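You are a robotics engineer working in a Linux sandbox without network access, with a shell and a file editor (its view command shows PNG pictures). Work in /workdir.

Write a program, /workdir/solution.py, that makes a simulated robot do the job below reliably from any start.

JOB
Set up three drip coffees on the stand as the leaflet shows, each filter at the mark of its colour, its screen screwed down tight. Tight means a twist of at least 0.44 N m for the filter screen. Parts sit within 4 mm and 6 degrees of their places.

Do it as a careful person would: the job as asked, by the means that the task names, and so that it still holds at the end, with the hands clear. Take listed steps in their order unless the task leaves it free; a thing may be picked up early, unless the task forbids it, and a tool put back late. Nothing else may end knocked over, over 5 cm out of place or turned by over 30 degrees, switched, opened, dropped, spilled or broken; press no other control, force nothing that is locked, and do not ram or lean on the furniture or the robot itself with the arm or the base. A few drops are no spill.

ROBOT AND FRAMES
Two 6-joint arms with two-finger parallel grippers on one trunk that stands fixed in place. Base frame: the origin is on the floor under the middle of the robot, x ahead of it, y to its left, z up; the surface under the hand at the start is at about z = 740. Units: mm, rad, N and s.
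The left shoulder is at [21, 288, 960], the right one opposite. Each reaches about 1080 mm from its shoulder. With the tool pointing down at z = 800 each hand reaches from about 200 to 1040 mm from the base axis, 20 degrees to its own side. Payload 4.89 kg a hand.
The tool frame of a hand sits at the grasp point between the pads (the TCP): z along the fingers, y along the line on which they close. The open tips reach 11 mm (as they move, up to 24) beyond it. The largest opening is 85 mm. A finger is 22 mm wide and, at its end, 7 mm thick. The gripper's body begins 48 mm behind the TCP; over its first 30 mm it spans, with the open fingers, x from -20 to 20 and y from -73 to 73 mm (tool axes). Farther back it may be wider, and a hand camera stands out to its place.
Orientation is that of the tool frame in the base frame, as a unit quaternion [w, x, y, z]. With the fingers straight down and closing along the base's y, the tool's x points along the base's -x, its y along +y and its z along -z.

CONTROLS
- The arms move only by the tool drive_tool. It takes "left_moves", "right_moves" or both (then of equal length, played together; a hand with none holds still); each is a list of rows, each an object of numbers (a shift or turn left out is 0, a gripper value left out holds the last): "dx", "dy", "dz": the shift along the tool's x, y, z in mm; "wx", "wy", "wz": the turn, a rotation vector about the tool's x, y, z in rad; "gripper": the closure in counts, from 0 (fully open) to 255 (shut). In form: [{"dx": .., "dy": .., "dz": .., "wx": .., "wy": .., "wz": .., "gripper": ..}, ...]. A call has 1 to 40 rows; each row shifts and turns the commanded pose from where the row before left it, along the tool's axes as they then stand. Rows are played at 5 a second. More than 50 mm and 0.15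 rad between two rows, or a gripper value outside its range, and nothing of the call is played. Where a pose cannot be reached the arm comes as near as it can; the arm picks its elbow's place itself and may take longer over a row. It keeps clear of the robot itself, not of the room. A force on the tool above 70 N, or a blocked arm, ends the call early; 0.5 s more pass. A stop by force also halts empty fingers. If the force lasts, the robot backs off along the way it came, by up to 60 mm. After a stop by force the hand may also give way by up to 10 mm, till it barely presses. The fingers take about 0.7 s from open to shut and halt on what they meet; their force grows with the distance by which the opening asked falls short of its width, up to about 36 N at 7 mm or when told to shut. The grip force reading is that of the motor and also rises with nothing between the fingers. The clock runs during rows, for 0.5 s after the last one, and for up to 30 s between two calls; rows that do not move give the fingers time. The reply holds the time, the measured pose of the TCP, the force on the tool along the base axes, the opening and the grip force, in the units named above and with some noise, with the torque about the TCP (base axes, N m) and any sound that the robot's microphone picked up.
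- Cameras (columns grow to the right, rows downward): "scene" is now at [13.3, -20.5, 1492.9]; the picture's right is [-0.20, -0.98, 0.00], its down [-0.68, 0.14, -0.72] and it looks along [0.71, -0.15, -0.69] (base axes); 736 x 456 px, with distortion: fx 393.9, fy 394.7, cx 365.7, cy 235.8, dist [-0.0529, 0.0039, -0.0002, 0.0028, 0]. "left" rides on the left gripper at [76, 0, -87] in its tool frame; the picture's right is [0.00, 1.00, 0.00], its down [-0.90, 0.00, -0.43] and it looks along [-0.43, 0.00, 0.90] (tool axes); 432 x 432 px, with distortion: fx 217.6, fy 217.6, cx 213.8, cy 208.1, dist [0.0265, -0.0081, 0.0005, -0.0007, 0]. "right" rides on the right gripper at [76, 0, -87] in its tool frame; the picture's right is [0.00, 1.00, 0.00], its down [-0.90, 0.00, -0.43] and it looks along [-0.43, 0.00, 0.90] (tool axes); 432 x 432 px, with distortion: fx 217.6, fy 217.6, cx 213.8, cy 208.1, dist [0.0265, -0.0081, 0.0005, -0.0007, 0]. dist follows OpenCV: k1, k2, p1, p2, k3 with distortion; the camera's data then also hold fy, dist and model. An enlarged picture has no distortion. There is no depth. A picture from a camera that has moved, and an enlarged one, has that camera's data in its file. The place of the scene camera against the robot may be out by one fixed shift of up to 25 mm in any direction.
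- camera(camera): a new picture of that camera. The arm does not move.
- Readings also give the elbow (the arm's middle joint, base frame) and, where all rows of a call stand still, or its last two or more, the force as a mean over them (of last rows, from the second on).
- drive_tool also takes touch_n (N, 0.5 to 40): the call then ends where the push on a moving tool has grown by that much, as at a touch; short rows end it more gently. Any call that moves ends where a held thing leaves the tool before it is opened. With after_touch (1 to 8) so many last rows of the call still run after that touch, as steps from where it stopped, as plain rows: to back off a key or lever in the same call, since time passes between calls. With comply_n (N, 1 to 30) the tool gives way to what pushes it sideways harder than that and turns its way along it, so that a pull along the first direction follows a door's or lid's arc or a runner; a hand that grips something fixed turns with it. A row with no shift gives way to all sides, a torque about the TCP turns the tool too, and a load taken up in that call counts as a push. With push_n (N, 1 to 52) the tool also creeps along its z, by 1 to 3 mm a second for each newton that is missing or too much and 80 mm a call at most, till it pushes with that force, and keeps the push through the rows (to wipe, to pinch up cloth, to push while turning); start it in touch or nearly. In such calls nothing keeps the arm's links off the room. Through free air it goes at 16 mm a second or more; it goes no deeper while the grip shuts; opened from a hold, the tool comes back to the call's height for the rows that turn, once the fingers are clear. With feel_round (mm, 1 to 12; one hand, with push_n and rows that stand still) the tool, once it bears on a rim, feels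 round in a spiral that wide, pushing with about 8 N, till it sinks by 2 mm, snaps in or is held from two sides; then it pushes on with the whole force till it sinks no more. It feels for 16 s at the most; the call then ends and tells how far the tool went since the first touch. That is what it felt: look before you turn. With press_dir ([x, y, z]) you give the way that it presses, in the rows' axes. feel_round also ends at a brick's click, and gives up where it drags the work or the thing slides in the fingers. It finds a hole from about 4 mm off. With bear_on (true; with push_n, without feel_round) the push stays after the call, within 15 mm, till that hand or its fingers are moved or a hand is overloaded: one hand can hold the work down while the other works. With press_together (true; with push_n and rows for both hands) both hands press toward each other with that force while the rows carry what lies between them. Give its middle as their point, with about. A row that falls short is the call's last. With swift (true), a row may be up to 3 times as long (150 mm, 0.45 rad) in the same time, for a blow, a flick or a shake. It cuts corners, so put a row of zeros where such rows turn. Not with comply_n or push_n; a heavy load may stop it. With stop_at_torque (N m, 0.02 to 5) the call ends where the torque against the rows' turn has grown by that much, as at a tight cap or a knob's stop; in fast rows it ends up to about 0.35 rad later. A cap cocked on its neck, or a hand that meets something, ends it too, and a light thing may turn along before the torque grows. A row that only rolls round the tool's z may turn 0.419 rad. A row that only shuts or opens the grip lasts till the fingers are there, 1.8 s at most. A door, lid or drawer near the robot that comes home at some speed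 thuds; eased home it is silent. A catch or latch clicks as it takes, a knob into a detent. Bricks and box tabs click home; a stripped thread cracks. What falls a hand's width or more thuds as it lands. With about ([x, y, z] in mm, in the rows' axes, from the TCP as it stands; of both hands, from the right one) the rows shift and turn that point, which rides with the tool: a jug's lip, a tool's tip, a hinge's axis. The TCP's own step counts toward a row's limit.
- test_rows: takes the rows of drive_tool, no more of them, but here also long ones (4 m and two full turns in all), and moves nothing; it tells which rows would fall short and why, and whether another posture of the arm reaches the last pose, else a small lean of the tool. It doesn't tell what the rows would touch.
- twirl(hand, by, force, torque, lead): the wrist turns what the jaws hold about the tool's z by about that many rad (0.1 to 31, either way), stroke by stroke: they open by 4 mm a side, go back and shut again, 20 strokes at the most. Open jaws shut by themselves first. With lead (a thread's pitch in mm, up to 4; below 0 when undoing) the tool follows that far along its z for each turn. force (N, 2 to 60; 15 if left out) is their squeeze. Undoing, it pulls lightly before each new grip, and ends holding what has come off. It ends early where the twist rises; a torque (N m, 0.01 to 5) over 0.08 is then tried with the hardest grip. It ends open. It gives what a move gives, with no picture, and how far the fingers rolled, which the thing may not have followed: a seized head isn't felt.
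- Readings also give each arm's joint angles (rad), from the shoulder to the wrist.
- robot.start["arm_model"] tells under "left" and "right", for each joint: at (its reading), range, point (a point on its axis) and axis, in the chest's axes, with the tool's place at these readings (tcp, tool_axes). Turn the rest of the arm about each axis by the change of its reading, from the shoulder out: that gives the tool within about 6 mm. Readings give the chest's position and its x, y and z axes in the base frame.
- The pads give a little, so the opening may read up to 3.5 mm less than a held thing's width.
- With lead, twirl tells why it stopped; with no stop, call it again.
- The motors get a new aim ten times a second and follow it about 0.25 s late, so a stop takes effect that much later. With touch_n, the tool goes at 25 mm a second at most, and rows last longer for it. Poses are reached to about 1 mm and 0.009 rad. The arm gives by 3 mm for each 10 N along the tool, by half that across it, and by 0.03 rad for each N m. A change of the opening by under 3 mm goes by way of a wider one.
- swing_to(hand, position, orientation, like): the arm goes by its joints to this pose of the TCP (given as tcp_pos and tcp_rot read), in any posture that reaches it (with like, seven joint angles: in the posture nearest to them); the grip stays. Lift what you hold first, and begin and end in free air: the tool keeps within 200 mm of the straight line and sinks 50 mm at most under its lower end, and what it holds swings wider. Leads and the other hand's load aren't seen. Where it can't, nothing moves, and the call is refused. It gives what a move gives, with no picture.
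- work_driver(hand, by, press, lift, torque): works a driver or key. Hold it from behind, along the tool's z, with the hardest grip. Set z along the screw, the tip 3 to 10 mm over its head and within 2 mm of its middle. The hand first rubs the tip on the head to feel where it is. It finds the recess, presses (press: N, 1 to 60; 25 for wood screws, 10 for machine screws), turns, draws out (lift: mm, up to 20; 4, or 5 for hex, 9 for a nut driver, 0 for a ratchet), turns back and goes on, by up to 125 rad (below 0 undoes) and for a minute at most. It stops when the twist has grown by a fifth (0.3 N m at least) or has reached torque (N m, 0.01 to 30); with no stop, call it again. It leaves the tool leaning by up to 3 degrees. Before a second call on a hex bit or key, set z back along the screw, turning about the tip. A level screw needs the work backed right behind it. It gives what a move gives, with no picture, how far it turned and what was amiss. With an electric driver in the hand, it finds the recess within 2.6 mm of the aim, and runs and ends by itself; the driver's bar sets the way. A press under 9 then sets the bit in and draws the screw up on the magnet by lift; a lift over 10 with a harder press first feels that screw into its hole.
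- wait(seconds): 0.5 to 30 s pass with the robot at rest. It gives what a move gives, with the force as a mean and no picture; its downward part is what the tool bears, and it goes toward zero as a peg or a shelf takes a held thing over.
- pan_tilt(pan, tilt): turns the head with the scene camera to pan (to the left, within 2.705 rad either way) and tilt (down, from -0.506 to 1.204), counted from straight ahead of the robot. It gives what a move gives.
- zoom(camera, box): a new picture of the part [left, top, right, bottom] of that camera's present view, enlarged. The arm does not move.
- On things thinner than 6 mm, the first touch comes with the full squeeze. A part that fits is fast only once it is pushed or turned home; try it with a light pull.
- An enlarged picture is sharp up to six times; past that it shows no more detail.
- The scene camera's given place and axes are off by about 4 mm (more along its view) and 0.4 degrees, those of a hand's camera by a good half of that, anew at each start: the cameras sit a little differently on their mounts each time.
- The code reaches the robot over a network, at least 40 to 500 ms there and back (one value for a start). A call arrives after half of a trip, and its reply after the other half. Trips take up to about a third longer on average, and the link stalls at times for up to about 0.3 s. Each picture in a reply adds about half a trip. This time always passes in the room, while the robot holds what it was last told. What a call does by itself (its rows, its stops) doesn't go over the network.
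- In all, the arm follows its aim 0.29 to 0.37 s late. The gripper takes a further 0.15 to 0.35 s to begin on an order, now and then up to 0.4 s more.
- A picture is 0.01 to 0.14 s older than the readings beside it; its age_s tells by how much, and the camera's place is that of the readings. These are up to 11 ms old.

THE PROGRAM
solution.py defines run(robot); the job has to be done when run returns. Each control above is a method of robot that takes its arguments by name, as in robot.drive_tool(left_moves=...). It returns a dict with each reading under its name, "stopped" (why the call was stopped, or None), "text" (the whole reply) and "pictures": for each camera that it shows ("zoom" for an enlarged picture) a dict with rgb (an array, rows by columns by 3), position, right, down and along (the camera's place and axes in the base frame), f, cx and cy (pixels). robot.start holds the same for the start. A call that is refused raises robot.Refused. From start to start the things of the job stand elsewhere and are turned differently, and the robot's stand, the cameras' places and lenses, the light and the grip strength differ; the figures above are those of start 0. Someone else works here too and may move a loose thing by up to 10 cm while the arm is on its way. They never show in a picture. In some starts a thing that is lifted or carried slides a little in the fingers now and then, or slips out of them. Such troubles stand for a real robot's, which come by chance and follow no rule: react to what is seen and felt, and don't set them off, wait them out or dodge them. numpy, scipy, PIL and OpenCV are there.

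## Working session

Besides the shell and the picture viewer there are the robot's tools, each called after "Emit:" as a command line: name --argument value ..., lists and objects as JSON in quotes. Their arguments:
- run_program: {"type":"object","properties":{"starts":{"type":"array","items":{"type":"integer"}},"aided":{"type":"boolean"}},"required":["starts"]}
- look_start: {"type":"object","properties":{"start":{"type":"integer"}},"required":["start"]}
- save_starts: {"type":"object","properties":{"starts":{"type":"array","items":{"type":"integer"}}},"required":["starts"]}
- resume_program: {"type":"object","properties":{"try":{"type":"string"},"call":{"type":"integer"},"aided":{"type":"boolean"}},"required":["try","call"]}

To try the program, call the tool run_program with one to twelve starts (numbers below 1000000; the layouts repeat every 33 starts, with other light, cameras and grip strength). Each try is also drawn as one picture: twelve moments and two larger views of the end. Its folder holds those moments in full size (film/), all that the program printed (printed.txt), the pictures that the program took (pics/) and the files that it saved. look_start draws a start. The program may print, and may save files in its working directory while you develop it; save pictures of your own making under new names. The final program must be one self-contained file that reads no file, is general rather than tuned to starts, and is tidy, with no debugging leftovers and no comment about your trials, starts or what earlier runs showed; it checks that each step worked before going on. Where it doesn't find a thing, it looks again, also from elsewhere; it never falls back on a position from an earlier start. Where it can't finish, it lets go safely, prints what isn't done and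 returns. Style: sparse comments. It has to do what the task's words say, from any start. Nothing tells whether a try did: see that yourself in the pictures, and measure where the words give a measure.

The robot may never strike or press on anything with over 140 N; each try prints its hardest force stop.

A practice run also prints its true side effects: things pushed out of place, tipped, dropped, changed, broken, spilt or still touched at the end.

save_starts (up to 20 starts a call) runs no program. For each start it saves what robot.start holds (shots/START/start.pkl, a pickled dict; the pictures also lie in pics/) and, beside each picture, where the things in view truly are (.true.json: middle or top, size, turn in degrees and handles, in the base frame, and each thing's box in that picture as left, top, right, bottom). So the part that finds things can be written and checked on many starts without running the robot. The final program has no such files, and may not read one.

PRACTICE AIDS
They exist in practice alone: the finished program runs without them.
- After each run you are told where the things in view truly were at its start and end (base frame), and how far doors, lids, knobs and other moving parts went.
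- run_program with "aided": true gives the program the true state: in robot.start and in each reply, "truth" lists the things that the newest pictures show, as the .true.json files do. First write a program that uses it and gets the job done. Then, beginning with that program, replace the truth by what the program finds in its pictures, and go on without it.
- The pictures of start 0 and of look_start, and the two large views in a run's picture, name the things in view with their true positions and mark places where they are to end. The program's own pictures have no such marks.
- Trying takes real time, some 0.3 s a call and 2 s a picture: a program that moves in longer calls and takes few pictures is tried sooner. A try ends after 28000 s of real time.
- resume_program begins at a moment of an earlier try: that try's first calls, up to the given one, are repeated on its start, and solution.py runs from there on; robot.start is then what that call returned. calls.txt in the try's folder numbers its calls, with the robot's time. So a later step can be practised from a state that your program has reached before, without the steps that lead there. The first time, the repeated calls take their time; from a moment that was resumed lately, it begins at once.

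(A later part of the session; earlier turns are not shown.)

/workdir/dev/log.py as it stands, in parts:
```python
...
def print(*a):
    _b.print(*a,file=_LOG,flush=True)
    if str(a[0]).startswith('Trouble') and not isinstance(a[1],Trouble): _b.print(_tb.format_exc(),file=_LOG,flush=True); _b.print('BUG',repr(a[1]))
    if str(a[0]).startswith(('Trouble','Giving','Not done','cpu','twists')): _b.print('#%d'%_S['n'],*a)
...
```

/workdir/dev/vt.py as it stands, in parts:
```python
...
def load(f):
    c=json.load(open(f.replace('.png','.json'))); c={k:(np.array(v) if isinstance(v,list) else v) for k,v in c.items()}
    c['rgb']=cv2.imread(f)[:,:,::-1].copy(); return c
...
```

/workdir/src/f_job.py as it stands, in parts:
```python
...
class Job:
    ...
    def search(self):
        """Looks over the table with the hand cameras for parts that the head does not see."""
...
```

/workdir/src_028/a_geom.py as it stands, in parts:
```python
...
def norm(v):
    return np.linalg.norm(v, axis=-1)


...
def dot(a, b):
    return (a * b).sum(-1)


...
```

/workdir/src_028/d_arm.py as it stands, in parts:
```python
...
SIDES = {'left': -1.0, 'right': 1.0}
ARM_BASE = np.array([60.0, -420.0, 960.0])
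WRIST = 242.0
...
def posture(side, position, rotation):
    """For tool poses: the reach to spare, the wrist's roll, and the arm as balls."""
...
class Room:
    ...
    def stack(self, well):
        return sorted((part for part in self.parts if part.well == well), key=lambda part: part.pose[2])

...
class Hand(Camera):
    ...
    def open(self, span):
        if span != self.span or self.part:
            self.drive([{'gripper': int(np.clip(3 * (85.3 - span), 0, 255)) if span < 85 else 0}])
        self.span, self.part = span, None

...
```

```bash
cd /workdir && export OMP_NUM_THREADS=1 OPENBLAS_NUM_THREADS=1 && cat > dev/selfc.py <<'E'
import sys; sys.path.insert(0,'/workdir/dev')
from mock import *
import re
def feats(side,p,R):
    mirror=np.array([1,SIDES[side],1]); z=R[...,2]*mirror
    wrist=p*mirror-WRIST*z-ARM_BASE
    heading=np.arctan2(wrist[...,1],wrist[...,0])-np.arcsin(134/np.maximum(norm(wrist[...,:2]),135))
    across=np.stack([-np.sin(heading),np.cos(heading),0*heading],-1)
    sp,ro,b=posture(side,p,R)
    cam=p+R@np.array([82,0,-100.])
    return dot(z,across),sp,np.degrees(ro),norm(b[...,3:,:3]-cam[...,None,:]).min(-1)
if __name__=='__main__':
  for side,p,lean,way,P,Q,t in pickle.load(open(sys.argv[1],'rb')):
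    za,sp,ro,dc=feats(side,P,Q)
    bad=np.flatnonzero(sp[1:]<0); first_model=bad[0]+1 if len(bad) else None
    m=re.search(r'fall short: rows? (\d+)[^(]*\((.*)',t)
    if not m: print(side,p,lean,way,'ok' ,'za max %.2f'%np.abs(za).max(),first_model,t[:60] if 'REF' in t else ''); continue
    k=int(m[1]); 
    print(side,p,lean,way,'row',k,'model',first_model,'za %.2f spare %.0f roll %.0f cam %.0f'%(za[k],sp[k],ro[k],dc[k]),m[2][:60])
E
python3 dev/selfc.py runs/031_start59/sweep.pkl
```

```text
left [ 740. -180.  875.] -64 1 row 2 model 2 za 0.00 spare -20 roll 8 cam 145 row 2: joint 3 at its end (1 is at the shoulder); short by 1
left [ 740. -180.  875.] -64 -1 row 2 model 2 za 0.00 spare -20 roll 8 cam 145 row 2: joint 3 at its end (1 is at the shoulder); short by 1
left [ 740. -180.  875.] -76 1 row 2 model 2 za 0.00 spare -20 roll 8 cam 145 row 2: joint 3 at its end (1 is at the shoulder); short by 1
left [ 740. -180.  875.] -76 -1 row 2 model 2 za 0.00 spare -20 roll 8 cam 145 row 2: joint 3 at its end (1 is at the shoulder); short by 1
left [ 740. -180.  875.] -82 1 row 2 model 2 za 0.00 spare -20 roll 8 cam 145 row 2: joint 3 at its end (1 is at the shoulder); short by 1
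left [ 740. -180.  875.] -82 -1 row 2 model 2 za 0.00 spare -20 roll 8 cam 145 row 2: joint 3 at its end (1 is at the shoulder); short by 1
left [ 740. -180.  875.] 45 1 row 2 model 2 za 0.00 spare -20 roll -172 cam 230 row 2: joint 3 at its end (1 is at the shoulder); short by 2
left [ 740. -180.  875.] 45 -1 row 2 model 2 za 0.00 spare -20 roll -172 cam 230 row 2: joint 3 at its end (1 is at the shoulder); short by 2
left [ 740. -180.  875.] 58 1 row 2 model 2 za 0.00 spare -20 roll -172 cam 230 row 2: joint 3 at its end (1 is at the shoulder); short by 2
left [ 740. -180.  875.] 58 -1 row 2 model 2 za 0.00 spare -20 roll -172 cam 230 row 2: joint 3 at its end (1 is at the shoulder); short by 2
left [760.   0. 875.] -64 1 row 21 model 31 za -0.86 spare 89 roll -55 cam 141 row 21: the arm would meet the robot's body; short by 0.0 mm
left [760.   0. 875.] -64 -1 row 31 model 30 za 0.69 spare -26 roll 152 cam 222 row 31: joint 3 at its end (1 is at the shoulder); short by 
left [760.   0. 875.] -76 1 row 21 model 22 za -0.93 spare 15 roll -41 cam 111 row 21: the arm would meet the robot's body; short by 0.0 mm
left [760.   0. 875.] -76 -1 row 29 model 17 za 0.81 spare -22 roll 160 cam 222 row 29: joint 3 at its end (1 is at the shoulder); short by 
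left [760.   0. 875.] -82 1 row 22 model 21 za -0.97 spare -23 roll -36 cam 88 row 22: the arm would meet the robot's body; short by 0.0 mm
left [760.   0. 875.] -82 -1 row 28 model 16 za 0.85 spare -22 roll 167 cam 223 row 28: joint 3 at its end (1 is at the shoulder); short by 
left [760.   0. 875.] 45 1 row 6 model 34 za 0.02 spare 254 roll -179 cam 231 row 6: joint 6 at its end (1 is at the shoulder); short by 1
left [760.   0. 875.] 45 -1 row 34 model 33 za 0.48 spare -20 roll -33 cam 141 row 34: joint 3 at its end (1 is at the shoulder); short by 
left [760.   0. 875.] 58 1 row 6 model 32 za 0.03 spare 269 roll -179 cam 231 row 6: joint 6 at its end (1 is at the shoulder); short by 1
left [760.   0. 875.] 58 -1 row 32 model 31 za 0.63 spare -27 roll -30 cam 138 row 32: joint 3 at its end (1 is at the shoulder); short by 
left [680. 100. 875.] -64 1 row 21 model 39 za -0.86 spare 85 roll -57 cam 142 row 21: the arm would meet the robot's body; short by 0.0 mm
left [680. 100. 875.] -64 -1 row 39 model 39 za 0.34 spare -9 roll 170 cam 228 row 39: joint 3 at its end (1 is at the shoulder); short by 
left [680. 100. 875.] -76 1 row 21 model 22 za -0.94 spare 10 roll -44 cam 112 row 21: the arm would meet the robot's body; short by 0.0 mm
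left [680. 100. 875.] -76 -1 row 37 model 16 za 0.45 spare -21 roll 173 cam 227 row 37: joint 3 at its end (1 is at the shoulder); short by 
left [680. 100. 875.] -82 1 row 20 model 21 za -0.94 spare 10 roll -23 cam 85 row 20: the arm would meet the robot's body; short by 0.0 mm
left [680. 100. 875.] -82 -1 row 35 model 15 za 0.55 spare -12 roll 175 cam 226 row 35: joint 3, 6 at its end (1 is at the shoulder); short 
left [680. 100. 875.] 45 1 row 7 model None za -0.02 spare 373 roll 179 cam 232 row 7: joint 6 at its end (1 is at the shoulder); short by 3
left [680. 100. 875.] 45 -1 ok za max 0.71 None 
left [680. 100. 875.] 58 1 row 7 model None za -0.02 spare 388 roll 179 cam 232 row 7: joint 6 at its end (1 is at the shoulder); short by 2
left [680. 100. 875.] 58 -1 ok za max 0.85 None 
left [800. 300. 790.] 38 1 row 7 model None za -0.02 spare 304 roll 178 cam 232 row 7: joint 6 at its end (1 is at the shoulder); short by 3
left [800. 300. 790.] 38 -1 ok za max 0.62 None 
left [800. 300. 790.] 45 1 row 7 model None za -0.03 spare 315 roll 178 cam 232 row 7: joint 6 at its end (1 is at the shoulder); short by 2
left [800. 300. 790.] 45 -1 ok za max 0.71 None 
left [800. 300. 790.] 58 1 row 6 model 37 za 0.05 spare 323 roll -178 cam 231 row 6: joint 6 at its end (1 is at the shoulder); short by 1
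left [800. 300. 790.] 58 -1 row 37 model 36 za 0.42 spare -16 roll -17 cam 137 row 37: joint 3 at its end (1 is at the shoulder); short by 
left [660.   0. 790.] 38 1 row 7 model None za -0.02 spare 322 roll 179 cam 232 row 7: joint 6 at its end (1 is at the shoulder); short by 2
left [660.   0. 790.] 38 -1 ok za max 0.62 None 
left [660.   0. 790.] 45 1 row 7 model None za -0.02 spare 333 roll 179 cam 232 row 7: joint 6 at its end (1 is at the shoulder); short by 2
left [660.   0. 790.] 45 -1 ok za max 0.71 None 
left [660.   0. 790.] 58 1 row 6 model 39 za 0.05 spare 340 roll -178 cam 231 row 6: joint 6 at its end (1 is at the shoulder); short by 1
left [660.   0. 790.] 58 -1 row 39 model 38 za 0.33 spare -17 roll -13 cam 138 row 39: joint 3 at its end (1 is at the shoulder); short by 
right [740. 180. 875.] -64 1 row 2 model 2 za 0.00 spare -20 roll -8 cam 145 row 2: joint 3 at its end (1 is at the shoulder); short by 2
right [740. 180. 875.] -64 -1 row 2 model 2 za 0.00 spare -20 roll -8 cam 145 row 2: joint 3 at its end (1 is at the shoulder); short by 2
right [740. 180. 875.] -76 1 row 2 model 2 za 0.00 spare -20 roll -8 cam 145 row 2: joint 3 at its end (1 is at the shoulder); short by 2
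right [740. 180. 875.] -76 -1 row 2 model 2 za 0.00 spare -20 roll -8 cam 145 row 2: joint 3 at its end (1 is at the shoulder); short by 2
right [740. 180. 875.] -82 1 row 2 model 2 za 0.00 spare -20 roll -8 cam 145 row 2: joint 3 at its end (1 is at the shoulder); short by 2
right [740. 180. 875.] -82 -1 row 2 model 2 za 0.00 spare -20 roll -8 cam 145 row 2: joint 3 at its end (1 is at the shoulder); short by 2
right [740. 180. 875.] 45 1 row 2 model 2 za 0.00 spare -20 roll 172 cam 230 row 2: joint 3 at its end (1 is at the shoulder); short by 2
right [740. 180. 875.] 45 -1 row 2 model 2 za 0.00 spare -20 roll 172 cam 230 row 2: joint 3 at its end (1 is at the shoulder); short by 2
right [740. 180. 875.] 58 1 row 2 model 2 za 0.00 spare -20 roll 172 cam 230 row 2: joint 3 at its end (1 is at the shoulder); short by 2
right [740. 180. 875.] 58 -1 row 2 model 2 za 0.00 spare -20 roll 172 cam 230 row 2: joint 3 at its end (1 is at the shoulder); short by 2
right [760.   0. 875.] -64 1 row 31 model 30 za 0.69 spare -26 roll -152 cam 222 row 31: joint 3 at its end (1 is at the shoulder); short by 
right [760.   0. 875.] -64 -1 row 21 model 31 za -0.86 spare 89 roll 55 cam 141 row 21: the arm would meet the robot's body; short by 0.0 mm
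right [760.   0. 875.] -76 1 row 29 model 17 za 0.81 spare -22 roll -160 cam 222 row 29: joint 3 at its end (1 is at the shoulder); short by 
right [760.   0. 875.] -76 -1 row 21 model 22 za -0.93 spare 15 roll 41 cam 111 row 21: the arm would meet the robot's body; short by 0.0 mm
right [760.   0. 875.] -82 1 row 28 model 16 za 0.85 spare -22 roll -167 cam 223 row 28: joint 3 at its end (1 is at the shoulder); short by 
right [760.   0. 875.] -82 -1 row 22 model 21 za -0.97 spare -23 roll 36 cam 88 row 22: the arm would meet the robot's body; short by 0.0 mm
right [760.   0. 875.] 45 1 row 34 model 33 za 0.48 spare -20 roll 33 cam 141 row 34: joint 3 at its end (1 is at the shoulder); short by 
right [760.   0. 875.] 45 -1 row 6 model 34 za 0.02 spare 254 roll 179 cam 231 row 6: joint 6 at its end (1 is at the shoulder); short by 1
right [760.   0. 875.] 58 1 row 32 model 31 za 0.63 spare -27 roll 30 cam 138 row 32: joint 3 at its end (1 is at the shoulder); short by 
right [760.   0. 875.] 58 -1 row 6 model 32 za 0.03 spare 269 roll 179 cam 231 row 6: joint 6 at its end (1 is at the shoulder); short by 1
right [ 680. -100.  875.] -64 1 row 39 model 39 za 0.34 spare -9 roll -170 cam 228 row 39: joint 3 at its end (1 is at the shoulder); short by 
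right [ 680. -100.  875.] -64 -1 row 21 model 39 za -0.86 spare 85 roll 57 cam 142 row 21: the arm would meet the robot's body; short by 0.0 mm
right [ 680. -100.  875.] -76 1 row 36 model 16 za 0.49 spare -10 roll -172 cam 227 row 36: joint 3 at its end (1 is at the shoulder); short by 
right [ 680. -100.  875.] -76 -1 row 21 model 22 za -0.94 spare 10 roll 44 cam 112 row 21: the arm would meet the robot's body; short by 0.0 mm
right [ 680. -100.  875.] -82 1 row 35 model 15 za 0.55 spare -12 roll -175 cam 226 row 35: joint 3, 6 at its end (1 is at the shoulder); short 
right [ 680. -100.  875.] -82 -1 row 20 model 21 za -0.94 spare 10 roll 23 cam 85 row 20: the arm would meet the robot's body; short by 0.0 mm
right [ 680. -100.  875.] 45 1 ok za max 0.71 None 
right [ 680. -100.  875.] 45 -1 row 7 model None za -0.02 spare 373 roll -179 cam 232 row 7: joint 6 at its end (1 is at the shoulder); short by 2
right [ 680. -100.  875.] 58 1 ok za max 0.85 None 
right [ 680. -100.  875.] 58 -1 row 7 model None za -0.02 spare 388 roll -179 cam 232 row 7: joint 6 at its end (1 is at the shoulder); short by 2
right [ 800. -300.  790.] 38 1 ok za max 0.62 None 
right [ 800. -300.  790.] 38 -1 row 7 model None za -0.02 spare 304 roll -178 cam 232 row 7: joint 6 at its end (1 is at the shoulder); short by 2
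right [ 800. -300.  790.] 45 1 ok za max 0.71 None 
right [ 800. -300.  790.] 45 -1 row 7 model None za -0.03 spare 315 roll -178 cam 232 row 7: joint 6 at its end (1 is at the shoulder); short by 2
right [ 800. -300.  790.] 58 1 row 37 model 36 za 0.42 spare -16 roll 17 cam 137 row 37: joint 3 at its end (1 is at the shoulder); short by 
right [ 800. -300.  790.] 58 -1 row 6 model 37 za 0.05 spare 323 roll 178 cam 231 row 6: joint 6 at its end (1 is at the shoulder); short by 1
right [660.   0. 790.] 38 1 ok za max 0.62 None 
right [660.   0. 790.] 38 -1 row 7 model None za -0.02 spare 322 roll -179 cam 232 row 7: joint 6 at its end (1 is at the shoulder); short by 2
right [660.   0. 790.] 45 1 ok za max 0.71 None 
right [660.   0. 790.] 45 -1 row 7 model None za -0.02 spare 333 roll -179 cam 232 row 7: joint 6 at its end (1 is at the shoulder); short by 2
right [660.   0. 790.] 58 1 row 39 model 38 za 0.33 spare -17 roll 13 cam 138 row 39: joint 3 at its end (1 is at the shoulder); short by 
right [660.   0. 790.] 58 -1 row 6 model 39 za 0.05 spare 340 roll 178 cam 231 row 6: joint 6 at its end (1 is at the shoulder); short by 1
```

```bash
cd /workdir && ls && wc -l src/*.py && cat build.sh && cat src/d_arm.py
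```

```text
build.sh
cand_027.py
dev
dump.py
good_024.py
mont.py
pics
run025.py
runs
shots
solution.py
src
src_023
src_024
src_025
src_026
src_027
src_028
start0
stats.py
   88 src/a_geom.py
  158 src/b_shapes.py
  272 src/c_vision.py
  414 src/d_arm.py
  195 src/e_plan.py
  715 src/f_job.py
 1842 total
#!/bin/bash
cd /workdir; cat src/[a-y]_*.py > solution.py; if [ -n "$1" ]; then cat "$@" >> solution.py; fi; python -c "import ast;ast.parse(open('solution.py').read())"

# ---------------------------------------------------------------- the arm and the room

SIDES = {'left': -1.0, 'right': 1.0}
ARM_BASE = np.array([60.0, -420.0, 960.0])
WRIST = 242.0
ROLL_LIMIT = np.radians(170)
CAMERA = np.array([76.0, 0.0, -87.0])
CAMERA_AXES = np.array([[0, -0.903, -0.43], [1, 0, 0], [0, -0.43, 0.903]])
PARKED = {'left': np.array([480.0, 450.0, 1000.0]), 'right': np.array([450.0, -580.0, 1000.0])}
ROOMY = 25.0
BACK = 65.0


def tool(heading, lean=0.0):
    """Fingers down with the camera toward the heading; lean tips the fingers that way and the camera up."""
    return spin(heading) @ turn(np.multiply.outer(lean, (0, -1.0, 0))) @ np.diag([1.0, -1.0, -1.0])


def tip_length(opening):
    return np.sqrt(57.5 ** 2 - (opening / 2 - 5.5) ** 2) - 33


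@lru_cache(maxsize=None)
def hand_balls(opening):
    """The hand as balls (x, y, z, radius) in the tool frame."""
    y, tip = opening / 2, tip_length(opening)
    upper, lower = np.array([55 + opening / 12, -63.5 - 0.28 * opening]), np.array([y + 25.7, tip - 51])
    finger = [(8, y + 3.5, tip - back, 3.5) for back in (3, 14, 25, 35)] + [
        (4, y + 10, tip - 11, 4), (4, y + 10, tip - 22, 4), (6, y + 15, tip - 38, 8),
        (12, y + 7.7, tip - 44.5, 7.5), (13, y / 2 + 10.5, tip / 2 - 61, 6.5),
        (9, *lower, 7), (9, *(lower + upper) / 2, 8), (9, *upper, 8)]
    body = [(0, 14, -84, 24), (0, -14, -84, 24), (0, 0, -108, 40), (0, 0, -145, 42), (0, 0, -190, 45),
            (82, 0, -100, 27), (55, 0, -118, 14)] + [(-38, side, z, 15) for side in (-8, 8) for z in (-78, -100)]
    return np.array([(i * x, j * y, z, r) for x, y, z, r in finger for i in (-1, 1) for j in (-1, 1)] + body)


def posture(side, position, rotation):
    """For tool poses: the reach to spare, the wrist's roll, and the arm as balls."""
    mirror = np.array([1, SIDES[side], 1])
    x, y, z = (rotation[..., i] * mirror for i in range(3))
    wrist = position * mirror - WRIST * z - ARM_BASE
    heading = np.arctan2(wrist[..., 1], wrist[..., 0]) - np.arcsin(134 / np.maximum(norm(wrist[..., :2]), 135))
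    across = np.stack([-np.sin(heading), np.cos(heading), 0 * heading], -1)
    link = unit(np.cross(z, across))
    end = wrist - 100 * link - 134 * across
    span = norm(end)[..., None]
    along = (425 ** 2 - 392 ** 2 + span ** 2) / (2 * span)
    elbow = along * unit(end) + np.sqrt(np.maximum(425 ** 2 - along ** 2, 0)) * np.cross(unit(end), across)
    centres = np.stack([wrist, wrist - 20 * z, wrist - 50 * link] + [end + d * across for d in (-10, 45, 100, 150)]
                       + [end + t * (elbow - end) + 7 * across for t in (0.15, 0.3, 0.45, 0.6, 0.8, 1)], -2)
    radii = np.broadcast_to(np.repeat([[58.0], [72.0]], (3, 10), 0), centres.shape[:-1] + (1,))
    balls = np.concatenate([(centres + ARM_BASE) * mirror, radii], -1)
    spare = np.minimum(817 - span[..., 0], 1000 * (0.95 - np.abs(dot(z, across))))
    return spare, np.arctan2(dot(link, y), -dot(link, x)), balls


def place_balls(balls, position, rotation):
    centres = position[..., None, :] + balls[:, :3] @ np.swapaxes(rotation, -1, -2)
    return np.concatenate([centres, np.broadcast_to(balls[:, 3:], centres.shape[:-1] + (1,))], -1)


def load_balls(shape, middle, axis):
    rings = [ring(r, z - shape.height / 2, 12) for r, low, high in shape.blocks for z in (low, high)]
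    points = middle + np.concatenate(rings) @ swing(UP, axis).T
    return np.c_[points, np.zeros(len(points))]


def outside(points, pose, size):
    """How far points are outside a rectangle on the table."""
    return (np.abs((points[..., :2] - pose[:2]) @ spin(pose[5])[:2, :2]) - np.divide(size, 2)).max(-1)


class Part:
    def __init__(self, shape, colour, pose, well=None):
        self.shape, self.colour, self.pose, self.well = shape, colour, pose, well

    @property
    def kind(self):
        return self.shape, self.colour

    @property
    def fallen(self):
        return norm(self.pose[3:]) > 0.55

    def overlaps(self, other):
        """Whether the two cannot both be where they are thought to be."""
        if {self.shape, other.shape} == {SCREEN, CUP} and other.well is not None:
            return False
        apart = self.pose[:3] - other.pose[:3]
        return (norm(apart[:2]) < 0.7 * (self.shape.radius + other.shape.radius)
                and abs(apart[2]) < 0.35 * (self.shape.height + other.shape.height))

    @property
    def resting(self):
        """Whether it stands on the table or a board."""
        return not self.fallen and self.pose[2] - self.shape.height / 2 < TABLE + 17

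    def __str__(self):
        return f'{self.colour} {self.shape.name}' if self.shape in TINTED else self.shape.name


class Room:
    """What is known of the table and all on it."""

    def __init__(self):
        self.stand = self.leaflet = self.table = None
        self.boards, self.parts, self.marks = [], [], []
        self.other_arm = np.zeros((0, 4))

    def loose(self):
        return [part for part in self.parts if part.well is None]

    def stack(self, well):
        return sorted((part for part in self.parts if part.well == well), key=lambda part: part.pose[2])

    def wells(self, stand=None):
        stand = self.stand if stand is None else stand
        return stand[..., None, :3] + WELLS @ np.swapaxes(spin(stand[..., 5]), -1, -2)

    def open_wells(self, part):
        """The wells on which this part comes next."""
        return [well for well in range(3)
                if len(self.stack(well)) == STEPS.index(part.shape) and part.colour in ('tint', self.marks[well])]

    def seat(self, shape, well):
        """The pose that a part is to have on its stack."""
        under = [self.wells()[well]] + [part.pose for part in self.stack(well)[:min(3, STEPS.index(shape))]]
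        return pose_of(np.r_[under[-1][:2], SEATS[shape] + shape.height / 2])

    def move_stand(self, stand):
        for part in self.parts:
            if part.well is not None:
                part.pose[:3] = stand[:3] + spin(stand[5] - self.stand[5]) @ (part.pose[:3] - self.stand[:3])
        self.stand = stand

    @contextmanager
    def minding(self, balls):
        """Meanwhile the other arm is in the way too."""
        self.other_arm = balls[balls[:, 3] > 5]
        yield
        self.other_arm = balls[:0]

    def off_stand(self, points):
        return outside(points, self.stand, (270, 110))

    def area(self, spacing, centre, radius):
        """Points of the table round a centre, but for those under the leaflet."""
        points = self.table[:2] + grid(np.arange(15, 640, spacing), np.arange(-585, 586, spacing))
        return points[(norm(points - centre) < radius) & (self.off_leaflet(points) > 15)]

    def supports(self, spacing, centre, radius):
        """Points on which a fallen part may lie: on the table, on the stand, and on or in a stack."""
        area = self.area(spacing, centre, radius)
        points = [np.c_[area, TABLE + np.where(self.off_stand(area) > 0, 5, 20)]]
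        for well, place in enumerate(self.wells()):
            for top in self.stack(well)[:4][-2:]:
                heights = top.pose[2] + top.shape.height * np.array([[-0.15], [0.15], [0.5]])
                points.append(combine(area[norm(area - place[:2]) < 30], heights))
        return np.concatenate(points)

    def off_leaflet(self, points):
        return outside(points, self.leaflet + np.r_[spin(self.leaflet[5]) @ (300, 0, 0), 0, 0, 0], (600, 420))

    def solids(self, skip, flat_things):
        """(middle, axes, half sizes, is round, weight). Low flat things are known well: a gap to them counts more."""
        def box(pose, middle, size, weight=1.0, pitch=0.0):
            axes = spin(pose[5])
            return pose[:3] + axes @ middle, axes @ turn((0, pitch, 0)), np.array(size) / 2, False, weight

        # The wall to the left, the shelf in its corner, and the furniture behind the robot.
        yield box(self.table, (550, 1150, 400), (800, 1000, 2400))
        yield box(self.table, (650, 600, 620), (320, 320, 760))
        yield box(self.table, (-1290, 0, 400), (1000, 4000, 2400))
        yield box(self.leaflet, (110, 0, 112), (80, 426, 305), pitch=np.radians(30))
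        if flat_things:
            yield box(self.table, (0, 0, -100), (3000, 3000, 200), 3.0)
            yield box(self.stand, (0, 0, 0), (270, 110, 24), 2.0)
        for board in self.boards:
            yield box(board, (0, 0, 0), (250, 330, 8), 1.0 + 2 * flat_things)
            for y in (-162, 162):
                yield box(board, (0, y, 2), (250, 8, 12), 1.0 + flat_things)
        for part in self.parts:
            if part not in skip:
                axes = swing(UP, axis_of(part.pose))
                for r, low, high in part.shape.blocks:
                    yield (part.pose[:3] + axes[:, 2] * (low + high - part.shape.height) / 2, axes,
                           np.array([r, r, (high - low) / 2]), True, 1.0)

    def clearance(self, balls, skip=(), flat_things=True):
        """The least gap between each set of balls and the things of the room, up to ROOMY."""
        x, y, z, radius = flat = np.ascontiguousarray(balls.reshape(-1, 4).T, np.float32)
        gap = np.full(len(x), ROOMY, np.float32)
        for middle, axes, half, is_round, weight in self.solids(skip, flat_things):
            (cx, cy, cz), (ex, ey, ez) = middle.tolist(), (np.abs(axes) @ half + ROOMY).tolist()
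            near = np.flatnonzero((np.abs(y - cy) < ey + radius) & (np.abs(z - cz) < ez + radius)
                                  & (np.abs(x - cx) < ex + radius))
            if len(near):
                local = np.abs((flat[:3, near].T - middle) @ axes)
                if is_round:
                    local[:, 0], local[:, 1] = norm(local[:, :2]), 0
                over = local - half
                distance = norm(np.maximum(over, 0)) + np.minimum(over.max(1), 0)
                gap[near] = np.minimum(gap[near], weight * (distance - radius[near]))
        for bx, by, bz, size in self.other_arm.tolist():
            gap = np.minimum(gap, np.sqrt((x - bx) ** 2 + (y - by) ** 2 + (z - bz) ** 2) - radius - size)
        return gap.reshape(balls.shape[:-1]).min(-1)

    def judge(self, side, position, rotation, balls, skip=()):
        """For tool poses: the reach to spare, the wrist's roll and the clearance of hand and arm."""
        spare, roll, arm = posture(side, position, rotation)
        spare = np.where(np.abs(roll) < ROLL_LIMIT, spare, -1)
        gap, able = np.full(spare.shape, -ROOMY), spare > 0
        if able.any():
            hand = place_balls(balls, position[able], rotation[able])
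            gap[able] = self.clearance(np.concatenate([hand, arm[able]], -2), skip)
        return spare, roll, gap

    def route(self, side, start, goal, balls, skip=()):
        """Tool poses from start to goal that rise clear of everything on the way, or None."""
        (p0, r0), (p1, r1) = start, goal
        _, _, z, w = Rotation.from_matrix(r1 @ r0.T).as_quat(canonical=True)
        twist = 2 * np.arctan2(z, w)
        rest = turn_vector(spin(-twist) @ r1 @ r0.T)
        floor = 12 + max([TABLE + 30] + [part.pose[2] + part.shape.height / 2 + 6
                                         for part in self.loose() if part not in skip])
        low = max(p[2] - (place_balls(balls, p, r) @ (0, 0, 1, -1)).min() for p, r in (start, goal))
        lowest = floor + low if norm(p1[:2] - p0[:2]) > 90 else 0
        base = ARM_BASE * (1, SIDES[side], 1)
        best = None
        for pull, rise in sorted(grid([0, 50, 130, 260], [0, 25, 60, 110, 180]).tolist(), key=sum):
            corners = [np.r_[p[:2] + pull * unit((base - p)[:2]), max(p[2], lowest) + rise] for p in (p0, p1)]
            for angle in (twist, twist - np.copysign(2 * np.pi, twist)):
                steps = int(max(norm(corners[1] - corners[0]) / 40, (abs(angle) + norm(rest)) / 0.14)) + 1
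                up, down = (int(np.ceil(norm(a - b) / 30)) for a, b in zip(corners, (p0, p1)))
                positions = np.concatenate([np.linspace(p0, corners[0], up, endpoint=False),
                                            np.linspace(*corners, steps, endpoint=False),
                                            np.linspace(corners[1], p1, down + 1)])
                t = np.clip((np.arange(len(positions)) - up) / steps, 0, 1)
                rotations = spin(t * angle) @ turn(np.outer(t, rest)) @ r0
                spare, roll, _ = posture(side, positions, rotations)
                if (spare[1:].min() < min(2, spare[0] - 10) or np.abs(np.diff(roll)).max() > 1
                        or np.abs(roll[1:]).max() > max(ROLL_LIMIT, abs(roll[0]))):
                    continue
                fine = [np.concatenate([a, (a[1:] + a[:-1]) / 2]) for a in (positions, rotations)]
                gap = self.clearance(arm_balls(side, *fine, balls), skip)
                wanted = np.minimum(gap[0] + 0.3 * norm(fine[0] - p0), gap[len(t) - 1] + 0.3 * norm(fine[0] - p1))
                short = (np.minimum(wanted - 2, 16) - gap).max()
                if short <= 0:
                    return positions, rotations
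                if gap.min() >= min(6, gap[0], gap[len(t) - 1]) and (best is None or short < best[0]):
                    best = short, (positions, rotations)


def arm_balls(side, position, rotation, balls):
    return np.concatenate([place_balls(balls, position, rotation), posture(side, position, rotation)[2]], -2)


class Camera:
    def __init__(self, robot, name):
        self.robot, self.name, self.lens, self.mount = robot, name, robot.start['pictures'][name], np.zeros(6)
        self.size = np.array(self.lens['rgb'].shape[1::-1])

    def enlarge(self, slopes, width):
        """An enlarged picture round a direction; both are given as slopes from the camera's axis."""
        half = np.clip(self.lens['f'] * width / self.size.min(), 1 / 12, 1 / 2) * self.size
        bent = slopes * (1 + self.lens['dist'][0] * min(slopes @ slopes, 1))
        centre = np.clip((self.lens['cx'], self.lens['cy']) + self.lens['f'] * bent, half, self.size - half)
        reply = self.robot.zoom(camera=self.name, box=[int(v) for v in np.r_[centre - half, centre + half]])
        return Picture(reply['pictures']['zoom'], self.mount)

    def picture(self, point, radius):
        """An enlarged picture of all within a radius of the point."""
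        eye, axes = self.place()
        ray = (point - eye) @ axes
        depth = max(ray[2], 50)
        return self.enlarge(ray[:2] / depth, radius * norm(ray) / depth ** 2)

    def close_up(self, shape, pose, margin=12):
        return self.picture(pose[:3], np.hypot(shape.radius, shape.height / 2) + margin)

    def hidden(self, point, balls):
        eye = self.place()[0]
        return (norm(np.cross(unit(point - eye), balls[:, :3] - eye)) < balls[:, 3] + 3).any()


class Head(Camera):
    def __init__(self, robot):
        super().__init__(robot, 'scene')
        self.pictures = []

    def place(self):
        return self.pictures[0].eye, self.pictures[0].axes

    def overview(self):
        """The whole table, then its thirds."""
        self.robot.pan_tilt(pan=0.0, tilt=0.72)
        self.pictures = [self.enlarge(np.array(slopes), width) for slopes, width in (
            ((0.07, -0.04), 0.452), ((-0.26, 0), 0.217), ((0.08, 0), 0.217), ((0.42, 0), 0.217))]
        return self.pictures

    def correct(self, shift):
        """Takes note that the camera is so far from where it is said to be."""
        self.mount[:3] += shift @ self.place()[1]
        for picture in self.pictures:
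            picture.remount(self.mount)


class Hand(Camera):
    def __init__(self, robot, side, readings):
        super().__init__(robot, side)
        self.side, self.readings = side, readings
        self.span, self.part, self.grip, self.held = 85.0, None, None, None
        self.home = list(self.read('joint angles'))

    def read(self, name):
        return self.readings[f'{self.side}_{name}']

    @property
    def position(self):
        return np.array(self.read('tcp_pos'), float)

    @property
    def rotation(self):
        return Rotation.from_quat(np.roll(self.read('tcp_rot'), -1)).as_matrix()

    def place(self):
        return self.position + self.rotation @ CAMERA, self.rotation @ CAMERA_AXES

    def balls(self):
        own = hand_balls(self.span)
        return np.concatenate([own, load_balls(self.part.shape, *self.held)]) if self.part else own

    def foot(self):
        return self.held[0] - self.part.shape.height / 2 * self.held[1]

    def drive(self, rows, **options):
        """Plays rows; gives the reason if they were stopped."""
        for first in range(0, len(rows), 40):
            self.readings.update(self.robot.drive_tool(**{self.side + '_moves': rows[first:first + 40]}, **options))
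            if self.readings['stopped']:
                break
        return self.readings['stopped']

    def follow(self, positions, rotations, **options):
        shifts = apply(rotations[:-1].transpose(0, 2, 1), np.diff(positions, axis=0))
        turns = turn_vector(rotations[:-1].transpose(0, 2, 1) @ rotations[1:])
        rows = [dict(zip(('dx', 'dy', 'dz', 'wx', 'wy', 'wz'), row)) for row in np.c_[shifts, turns].tolist()]
        return self.drive(rows + [{'dz': 0.0}] * (not options), **options)

    def move(self, position, rotation=None, step=25.0, **options):
        start = self.rotation
        change = np.zeros(3) if rotation is None else turn_vector(rotation @ start.T)
        count = int(max(norm(position - self.position) / step, norm(change) / 0.12)) + 2
        return self.follow(np.linspace(self.position, position, count),
                           turn(np.linspace(0 * change, change, count)) @ start, **options)

    def glide(self, position, rotation=None, step=25.0):
        if stopped := self.move(position, rotation, step):
            raise Trouble(stopped)

    def feel(self, position, force=4.0, step=3.5):
        """Goes slowly toward a position; tells whether it touched something."""
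        return bool(self.move(position, step=step, touch_n=force))

    def swing_home(self):
        self.readings.update(self.robot.swing_to(hand=self.side, position=PARKED[self.side].tolist(),
                                                 orientation=[0, 0, 1, 0], like=self.home))

    def back_off(self):
        self.glide(self.position - BACK * self.rotation[:, 2], step=18)

    def aim(self, point, target, way=UP):
        """Lines a point of the tool frame up with a target; the last bit goes by the wrist, which is finer."""
        for _ in range(5):
            position, rotation = self.position, self.rotation
            miss = target - position - rotation @ point
            miss -= (miss @ way) * way
            if norm(miss) < 0.35:
                return
            if norm(miss) > 1.4:
                self.glide(position + miss)
                continue
            lever = rotation @ (point + (0, 0, WRIST))
            tilted = turn(np.cross(lever, miss - way * (miss @ lever) / (way @ lever)) / (lever @ lever)) @ rotation
            self.glide(position + WRIST * (tilted - rotation)[:, 2], tilted)

    def push(self):
        """How hard the fingertips press."""
        return -(self.read('ft_force') @ self.rotation[:, 2])

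    def ease(self):
        for _ in range(6):
            if self.push() > 2.5:
                self.drive([{'dz': -0.17 * self.push()}] * 2 + [{'dz': 0.0}])

    def open(self, span):
        if span != self.span or self.part:
            self.drive([{'gripper': int(np.clip(3 * (85.3 - span), 0, 255)) if span < 85 else 0}])
        self.span, self.part = span, None

    def close(self, width):
        """Shuts the fingers; tells whether they hold something that wide."""
        self.drive([{'gripper': 255}])
        self.span = width
        return self.holds()

    def holds(self):
        return -4.5 < self.read('opening') - self.span < 2.5

    def check_hold(self):
        if not self.holds():
            raise Trouble(f'the {self.part} slipped out')
```

```bash
cd /workdir && cat src/e_plan.py
```

```text
# ---------------------------------------------------------------- planning

LEANS = np.radians([0, 10, 20, 30, 38, 45, 52, 58])
HEADINGS = np.radians(np.arange(0, 360, 15))
NEVER = 1e3


class Grip:
    """How a part lies in the fingers. lean is the tool's against the part, poise the tool's when it is set down."""
    # Width where it is held, opening to take it, height of the fingertips over its foot.
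    USUAL = {GLASS: (56, 74, 42), SAUCER: (80, 85, 6), CUP: (56, 74, 25), SCREEN: (16, 36, 30.5), LID: (18, 38, 24)}
    # For a fallen part: width and height of its broadest hold, and the tilt from which it drops back on its foot.
    BROAD = {GLASS: (54, 40, 0.25), SAUCER: (80, 13, 0.8), CUP: (56, 25, 0.45), SCREEN: (46.5, 1, 0.6),
             LID: (59, 7, 0.7)}

    def __init__(self, shape, lean, broad, middle=None):
        self.shape, self.lean, self.broad, self.axis = shape, lean, broad, tool(0, lean)[2]
        self.poise = np.clip(lean, -0.6, LEANS[-1])
        self.cost = 5 * abs(self.poise)
        if broad:
            self.width, height, most = self.BROAD[shape]
            self.opening, self.approach = min(85, self.width + 18), 35
            self.middle = (0, 0, tip_length(self.width) - 7) + (shape.height / 2 - height) * self.axis
            left = abs(lean - self.poise) / most
            self.cost += 8 * left ** 2 if left < 1 else 40
        else:
            self.width, self.opening, tips = self.USUAL[shape]
            self.approach = min(BACK, (shape.height - tips + 5) / np.cos(lean))
            x = -9 * min(1, lean / 0.8)
            rise = shape.height / 2 - tips - (x + 11) * np.sin(lean)
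            self.middle = (x, 0, tip_length(self.width)) + rise * self.axis
        if middle is not None:
            self.middle = middle
        self.load = load_balls(shape, self.middle, self.axis)
        self.balls = np.r_[hand_balls(self.width), self.load]
        self.lookout = 30 * UP if broad else self.view_past()

    def view_past(self):
        """From where the part is set down to where the camera sees its seat past it, for heading 0."""
        def bearing(points):
            return np.arctan2(CAMERA[0] - points[:, 0], points[:, 2] - CAMERA[2])

        seat = ring(31, (27 if self.shape is SCREEN else 8) - self.shape.height / 2, 12)
        for back in range(0, 200, 5):
            shift = np.array([-back, 0, self.shape.height + 22])
            if bearing(self.middle + (seat - shift) @ tool(0, self.lean)).max() < bearing(self.load).min():
                break
        return shift

    def taking(self, pose, heading):
        rotation = turn(pose[3:]) @ tool(heading, self.lean)
        return pose[:3] - rotation @ self.middle, rotation

    def setting(self, pose, heading):
        """The tool's pose at which the part, or else a fingertip, comes down on the foot of the given pose."""
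        rotation = tool(heading, self.poise)
        front = self.balls[self.balls[:, 2] > -10] if self.broad else self.load
        position = pose[:3] - rotation @ self.middle
        position[..., 2] = pose[2] - self.shape.height / 2 - (front @ np.r_[tool(0, self.poise)[2], -1]).min()
        return position, rotation


@lru_cache(maxsize=None)
def grips(shape, broad):
    return [Grip(shape, lean, broad) for lean in (np.radians(np.arange(-138, 139, 8)) if broad else LEANS)]


def strain(spare, roll, gap):
    cost = 40 / (np.maximum(gap, 0) + 1) + 30 / (np.maximum(spare, 0) + 2) + 2 * ramp(np.abs(roll), 2.5, 3)
    return np.where((gap < 2.5) | (spare < 3), NEVER, cost)


def grip_costs(room, side, choices, pose, skip, setting):
    """Cost and wrist roll, by grip and heading, of taking a part at a pose or of setting it down there."""
    stops, rotations = [], []
    for grip in choices:
        position, rotation = (grip.setting if setting else grip.taking)(pose, HEADINGS)
        above = spin(HEADINGS) @ grip.lookout if setting else 30 * UP
        stops.append([position + 3 * UP * (setting and grip.broad), position - BACK / 2 * rotation[..., 2],
                      position - BACK * rotation[..., 2], position + (42 if setting else 15) * UP, position + above])
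        rotations.append([rotation] * 5)
    opening = min(grip.opening, grip.width + 10) if setting else grip.opening
    spare, roll, gap = room.judge(side, np.swapaxes(stops, 0, 1), np.swapaxes(rotations, 0, 1),
                                  hand_balls(opening), skip)
    spare[1:] += 15 * (spare[1:] > 3)
    return strain(spare.min(0), roll[0], gap.min(0)), roll[0]


def transfers(choices, take, give):
    """(cost, grip, heading to take, heading to give) of the best ways from one pose to another."""
    (take_cost, take_roll), (give_cost, give_roll) = take, give
    rolled = np.abs(take_roll[:, :, None] - give_roll[:, None])
    own, lean = np.array([(grip.cost, abs(grip.poise)) for grip in choices]).T[..., None, None]
    cost = (take_cost[:, :, None] + give_cost[:, None] + own + rolled * (0.2 + lean)
            + NEVER * ((lean > 0.3) & (rolled > 2.6)))
    best = zip(*np.unravel_index(np.argsort(cost, axis=None)[:8], cost.shape))
    return [(cost[i, j, k], choices[i], HEADINGS[j], HEADINGS[k]) for i, j, k in best if cost[i, j, k] < NEVER]


def free_spots(room, part, near):
    """Poses of a part on flat, free places of the table and boards, the handiest first."""
    places = room.table[:3] + grid(np.arange(70, 380, 25), np.arange(-500, 501, 25), [0])
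    radius, flat = part.shape.radius, np.ones(len(places), bool)
    for board in room.boards:
        off_board = outside(places, board, (250, 330))
        flat &= np.abs(off_board + 4) > radius + 14
        places[off_board < 0, 2] = TABLE + 8
    gap = np.min([norm(places[:, :2] - other.pose[:2]) - other.shape.radius for other in room.parts]
                 + [room.off_stand(places), room.off_leaflet(places)], 0) - radius
    cost = norm(places[:, :2] - near) - 4 * np.minimum(gap, 60)
    poses, usable = pose_of(places + UP * part.shape.height / 2), flat & (gap > 22)
    return [group[0] for group in peaks(poses[usable], -cost[usable], 70, 10)]


HOLD_HEIGHT = SEATS[CUP] + 33
HOLD_SHORT = 9.0
KNOB_HEIGHT = SEATS[SCREEN] + 28.5 + tip_length(16)
DISC_HEIGHT = SEATS[SCREEN] - THREAD + 2 + tip_length(16)


def longest_run(flags):
    edges = np.flatnonzero(np.diff(np.r_[0, flags, 0])).reshape(-1, 2)
    return edges[np.argmax(np.diff(edges))] if len(edges) else (0, 0)


def upright_reach(side, places):
    """The reach to spare of an upright hand above screens at these places."""
    places = places * (1, 1, 0) + UP * (KNOB_HEIGHT + 20)
    return posture(side, places, np.broadcast_to(tool(0), places.shape + (3,)))[0]


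def holder_poses(centre, stand_turn, backs=(0,)):
    """Poses from which a hand may hold a cup from the side, with its camera below."""
    headings = stand_turn + np.radians(np.arange(0, 360, 6))
    rotations = np.concatenate([tool(headings, np.radians(lean)) for lean in (-64, -70, -76, -82)])
    return np.r_[centre, HOLD_HEIGHT] - np.multiply.outer(np.add(backs, HOLD_SHORT), rotations[..., 2]), rotations


def screwing_plan(room, well, skip=(), tried=()):
    """(cost, turning side, holding side, holder's pose, headings of a stroke, heading to tighten from) or None."""
    cup = room.stack(well)[2]
    skip, plans = [*skip, *room.stack(well)[2:]], []
    for turner, holder in (('left', 'right'), ('right', 'left')):
        reach = upright_reach(turner, cup.pose[:3])
        if reach < 3:
            continue
        toward = ARM_BASE * (1, SIDES[turner], 1) - cup.pose[:3]
        headings = np.arctan2(toward[1], toward[0]) + np.radians(np.arange(180, -181, -10))
        places = np.array([[np.r_[cup.pose[:2], z]] * len(headings)
                           for z in (DISC_HEIGHT, KNOB_HEIGHT - THREAD, KNOB_HEIGHT + 20)])
        stops, rotations = holder_poses(room.wells()[well, :2], room.stand[5], (0, 20, 40, BACK))
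        spare, roll, gap = room.judge(holder, stops, np.array([rotations] * 4), hand_balls(70), skip)
        costs = strain(spare.min(0), roll[0], gap.min(0)) + sum(20 * (rotations[..., 2] @ way > 0.97) for way in tried)
        for i in np.argsort(costs)[:min(8, np.sum(costs < NEVER))]:
            with room.minding(arm_balls(holder, stops[0, i], rotations[i], hand_balls(56))):
                spare, _, gap = room.judge(turner, places, np.array([tool(headings)] * 3), hand_balls(20), skip)
            first, last = longest_run((spare.min(0) > 0) & (gap[1:].min(0) > 8))
            deep_gap, k = max(((min(gap[0, k:k + 9].min(), 15), k) for k in range(first, last - 8)), default=(0, 0))
            if deep_gap > 2:
                cost = costs[i] + 40 / (deep_gap + 1) + 60 / (reach + 2) + 40 / (last - first)
                plans.append((cost, turner, holder, (stops[0, i], rotations[i]), headings[[first, last - 1]],
                              headings[k]))
    return min(plans, key=lambda plan: plan[0], default=None)


def workable(room, stand, limit):
    """Whether, with the stand at this pose, there will be room and reach to screw down all three screens."""
    built = copy(room)
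    built.stand = stand
    built.parts = [Part(shape, 'tint', pose_of(np.r_[place[:2], SEATS[shape] + shape.height / 2]), well)
                   for well, place in enumerate(built.wells()) for shape in STEPS[:4]]
    plans = (screwing_plan(built, well) for well in np.argsort(-built.wells()[:, 0]))
    return all(plan and plan[0] < limit for plan in plans)


def stand_move(room, limit, skip=()):
    """The nearest workable pose of the stand to which the way is free, or None."""
    moves = grid(np.arange(-140, 21, 10), np.arange(-100, 101, 10), [0], [0], [0], np.radians(np.arange(-63, 64, 9)))
    moves = moves[np.max([upright_reach(side, room.wells(room.stand + moves)) for side in SIDES], 0).min(-1) > 11]
    rim = np.concatenate([join(line_edges(rectangle(0, 0, 270, 110, z), 12))[0] for z in (-6, 12)])

    def sides(stand):
        return place_balls(np.c_[rim, np.zeros(len(rim))], stand[..., :3], spin(stand[..., 5]))

    size = np.c_[norm(moves[:, :2]) / 47, np.abs(moves[:, 5]) / 0.49]
    overhang = room.table[0] - sides(room.stand + moves)[..., 0].min(-1)
    order = np.argsort(norm(size) + (size.max(1) > 1) + np.maximum(overhang + 5, 0) / 12)
    least = min(8, room.clearance(sides(room.stand), skip, False) - 1)
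    for move in moves[order[overhang[order] < 30]]:
        way = room.stand + np.outer((0.25, 0.5, 0.75, 1), move)
        if room.clearance(sides(way), skip, False).min() > least and workable(room, way[-1], limit):
            return way[-1]
    return None
```

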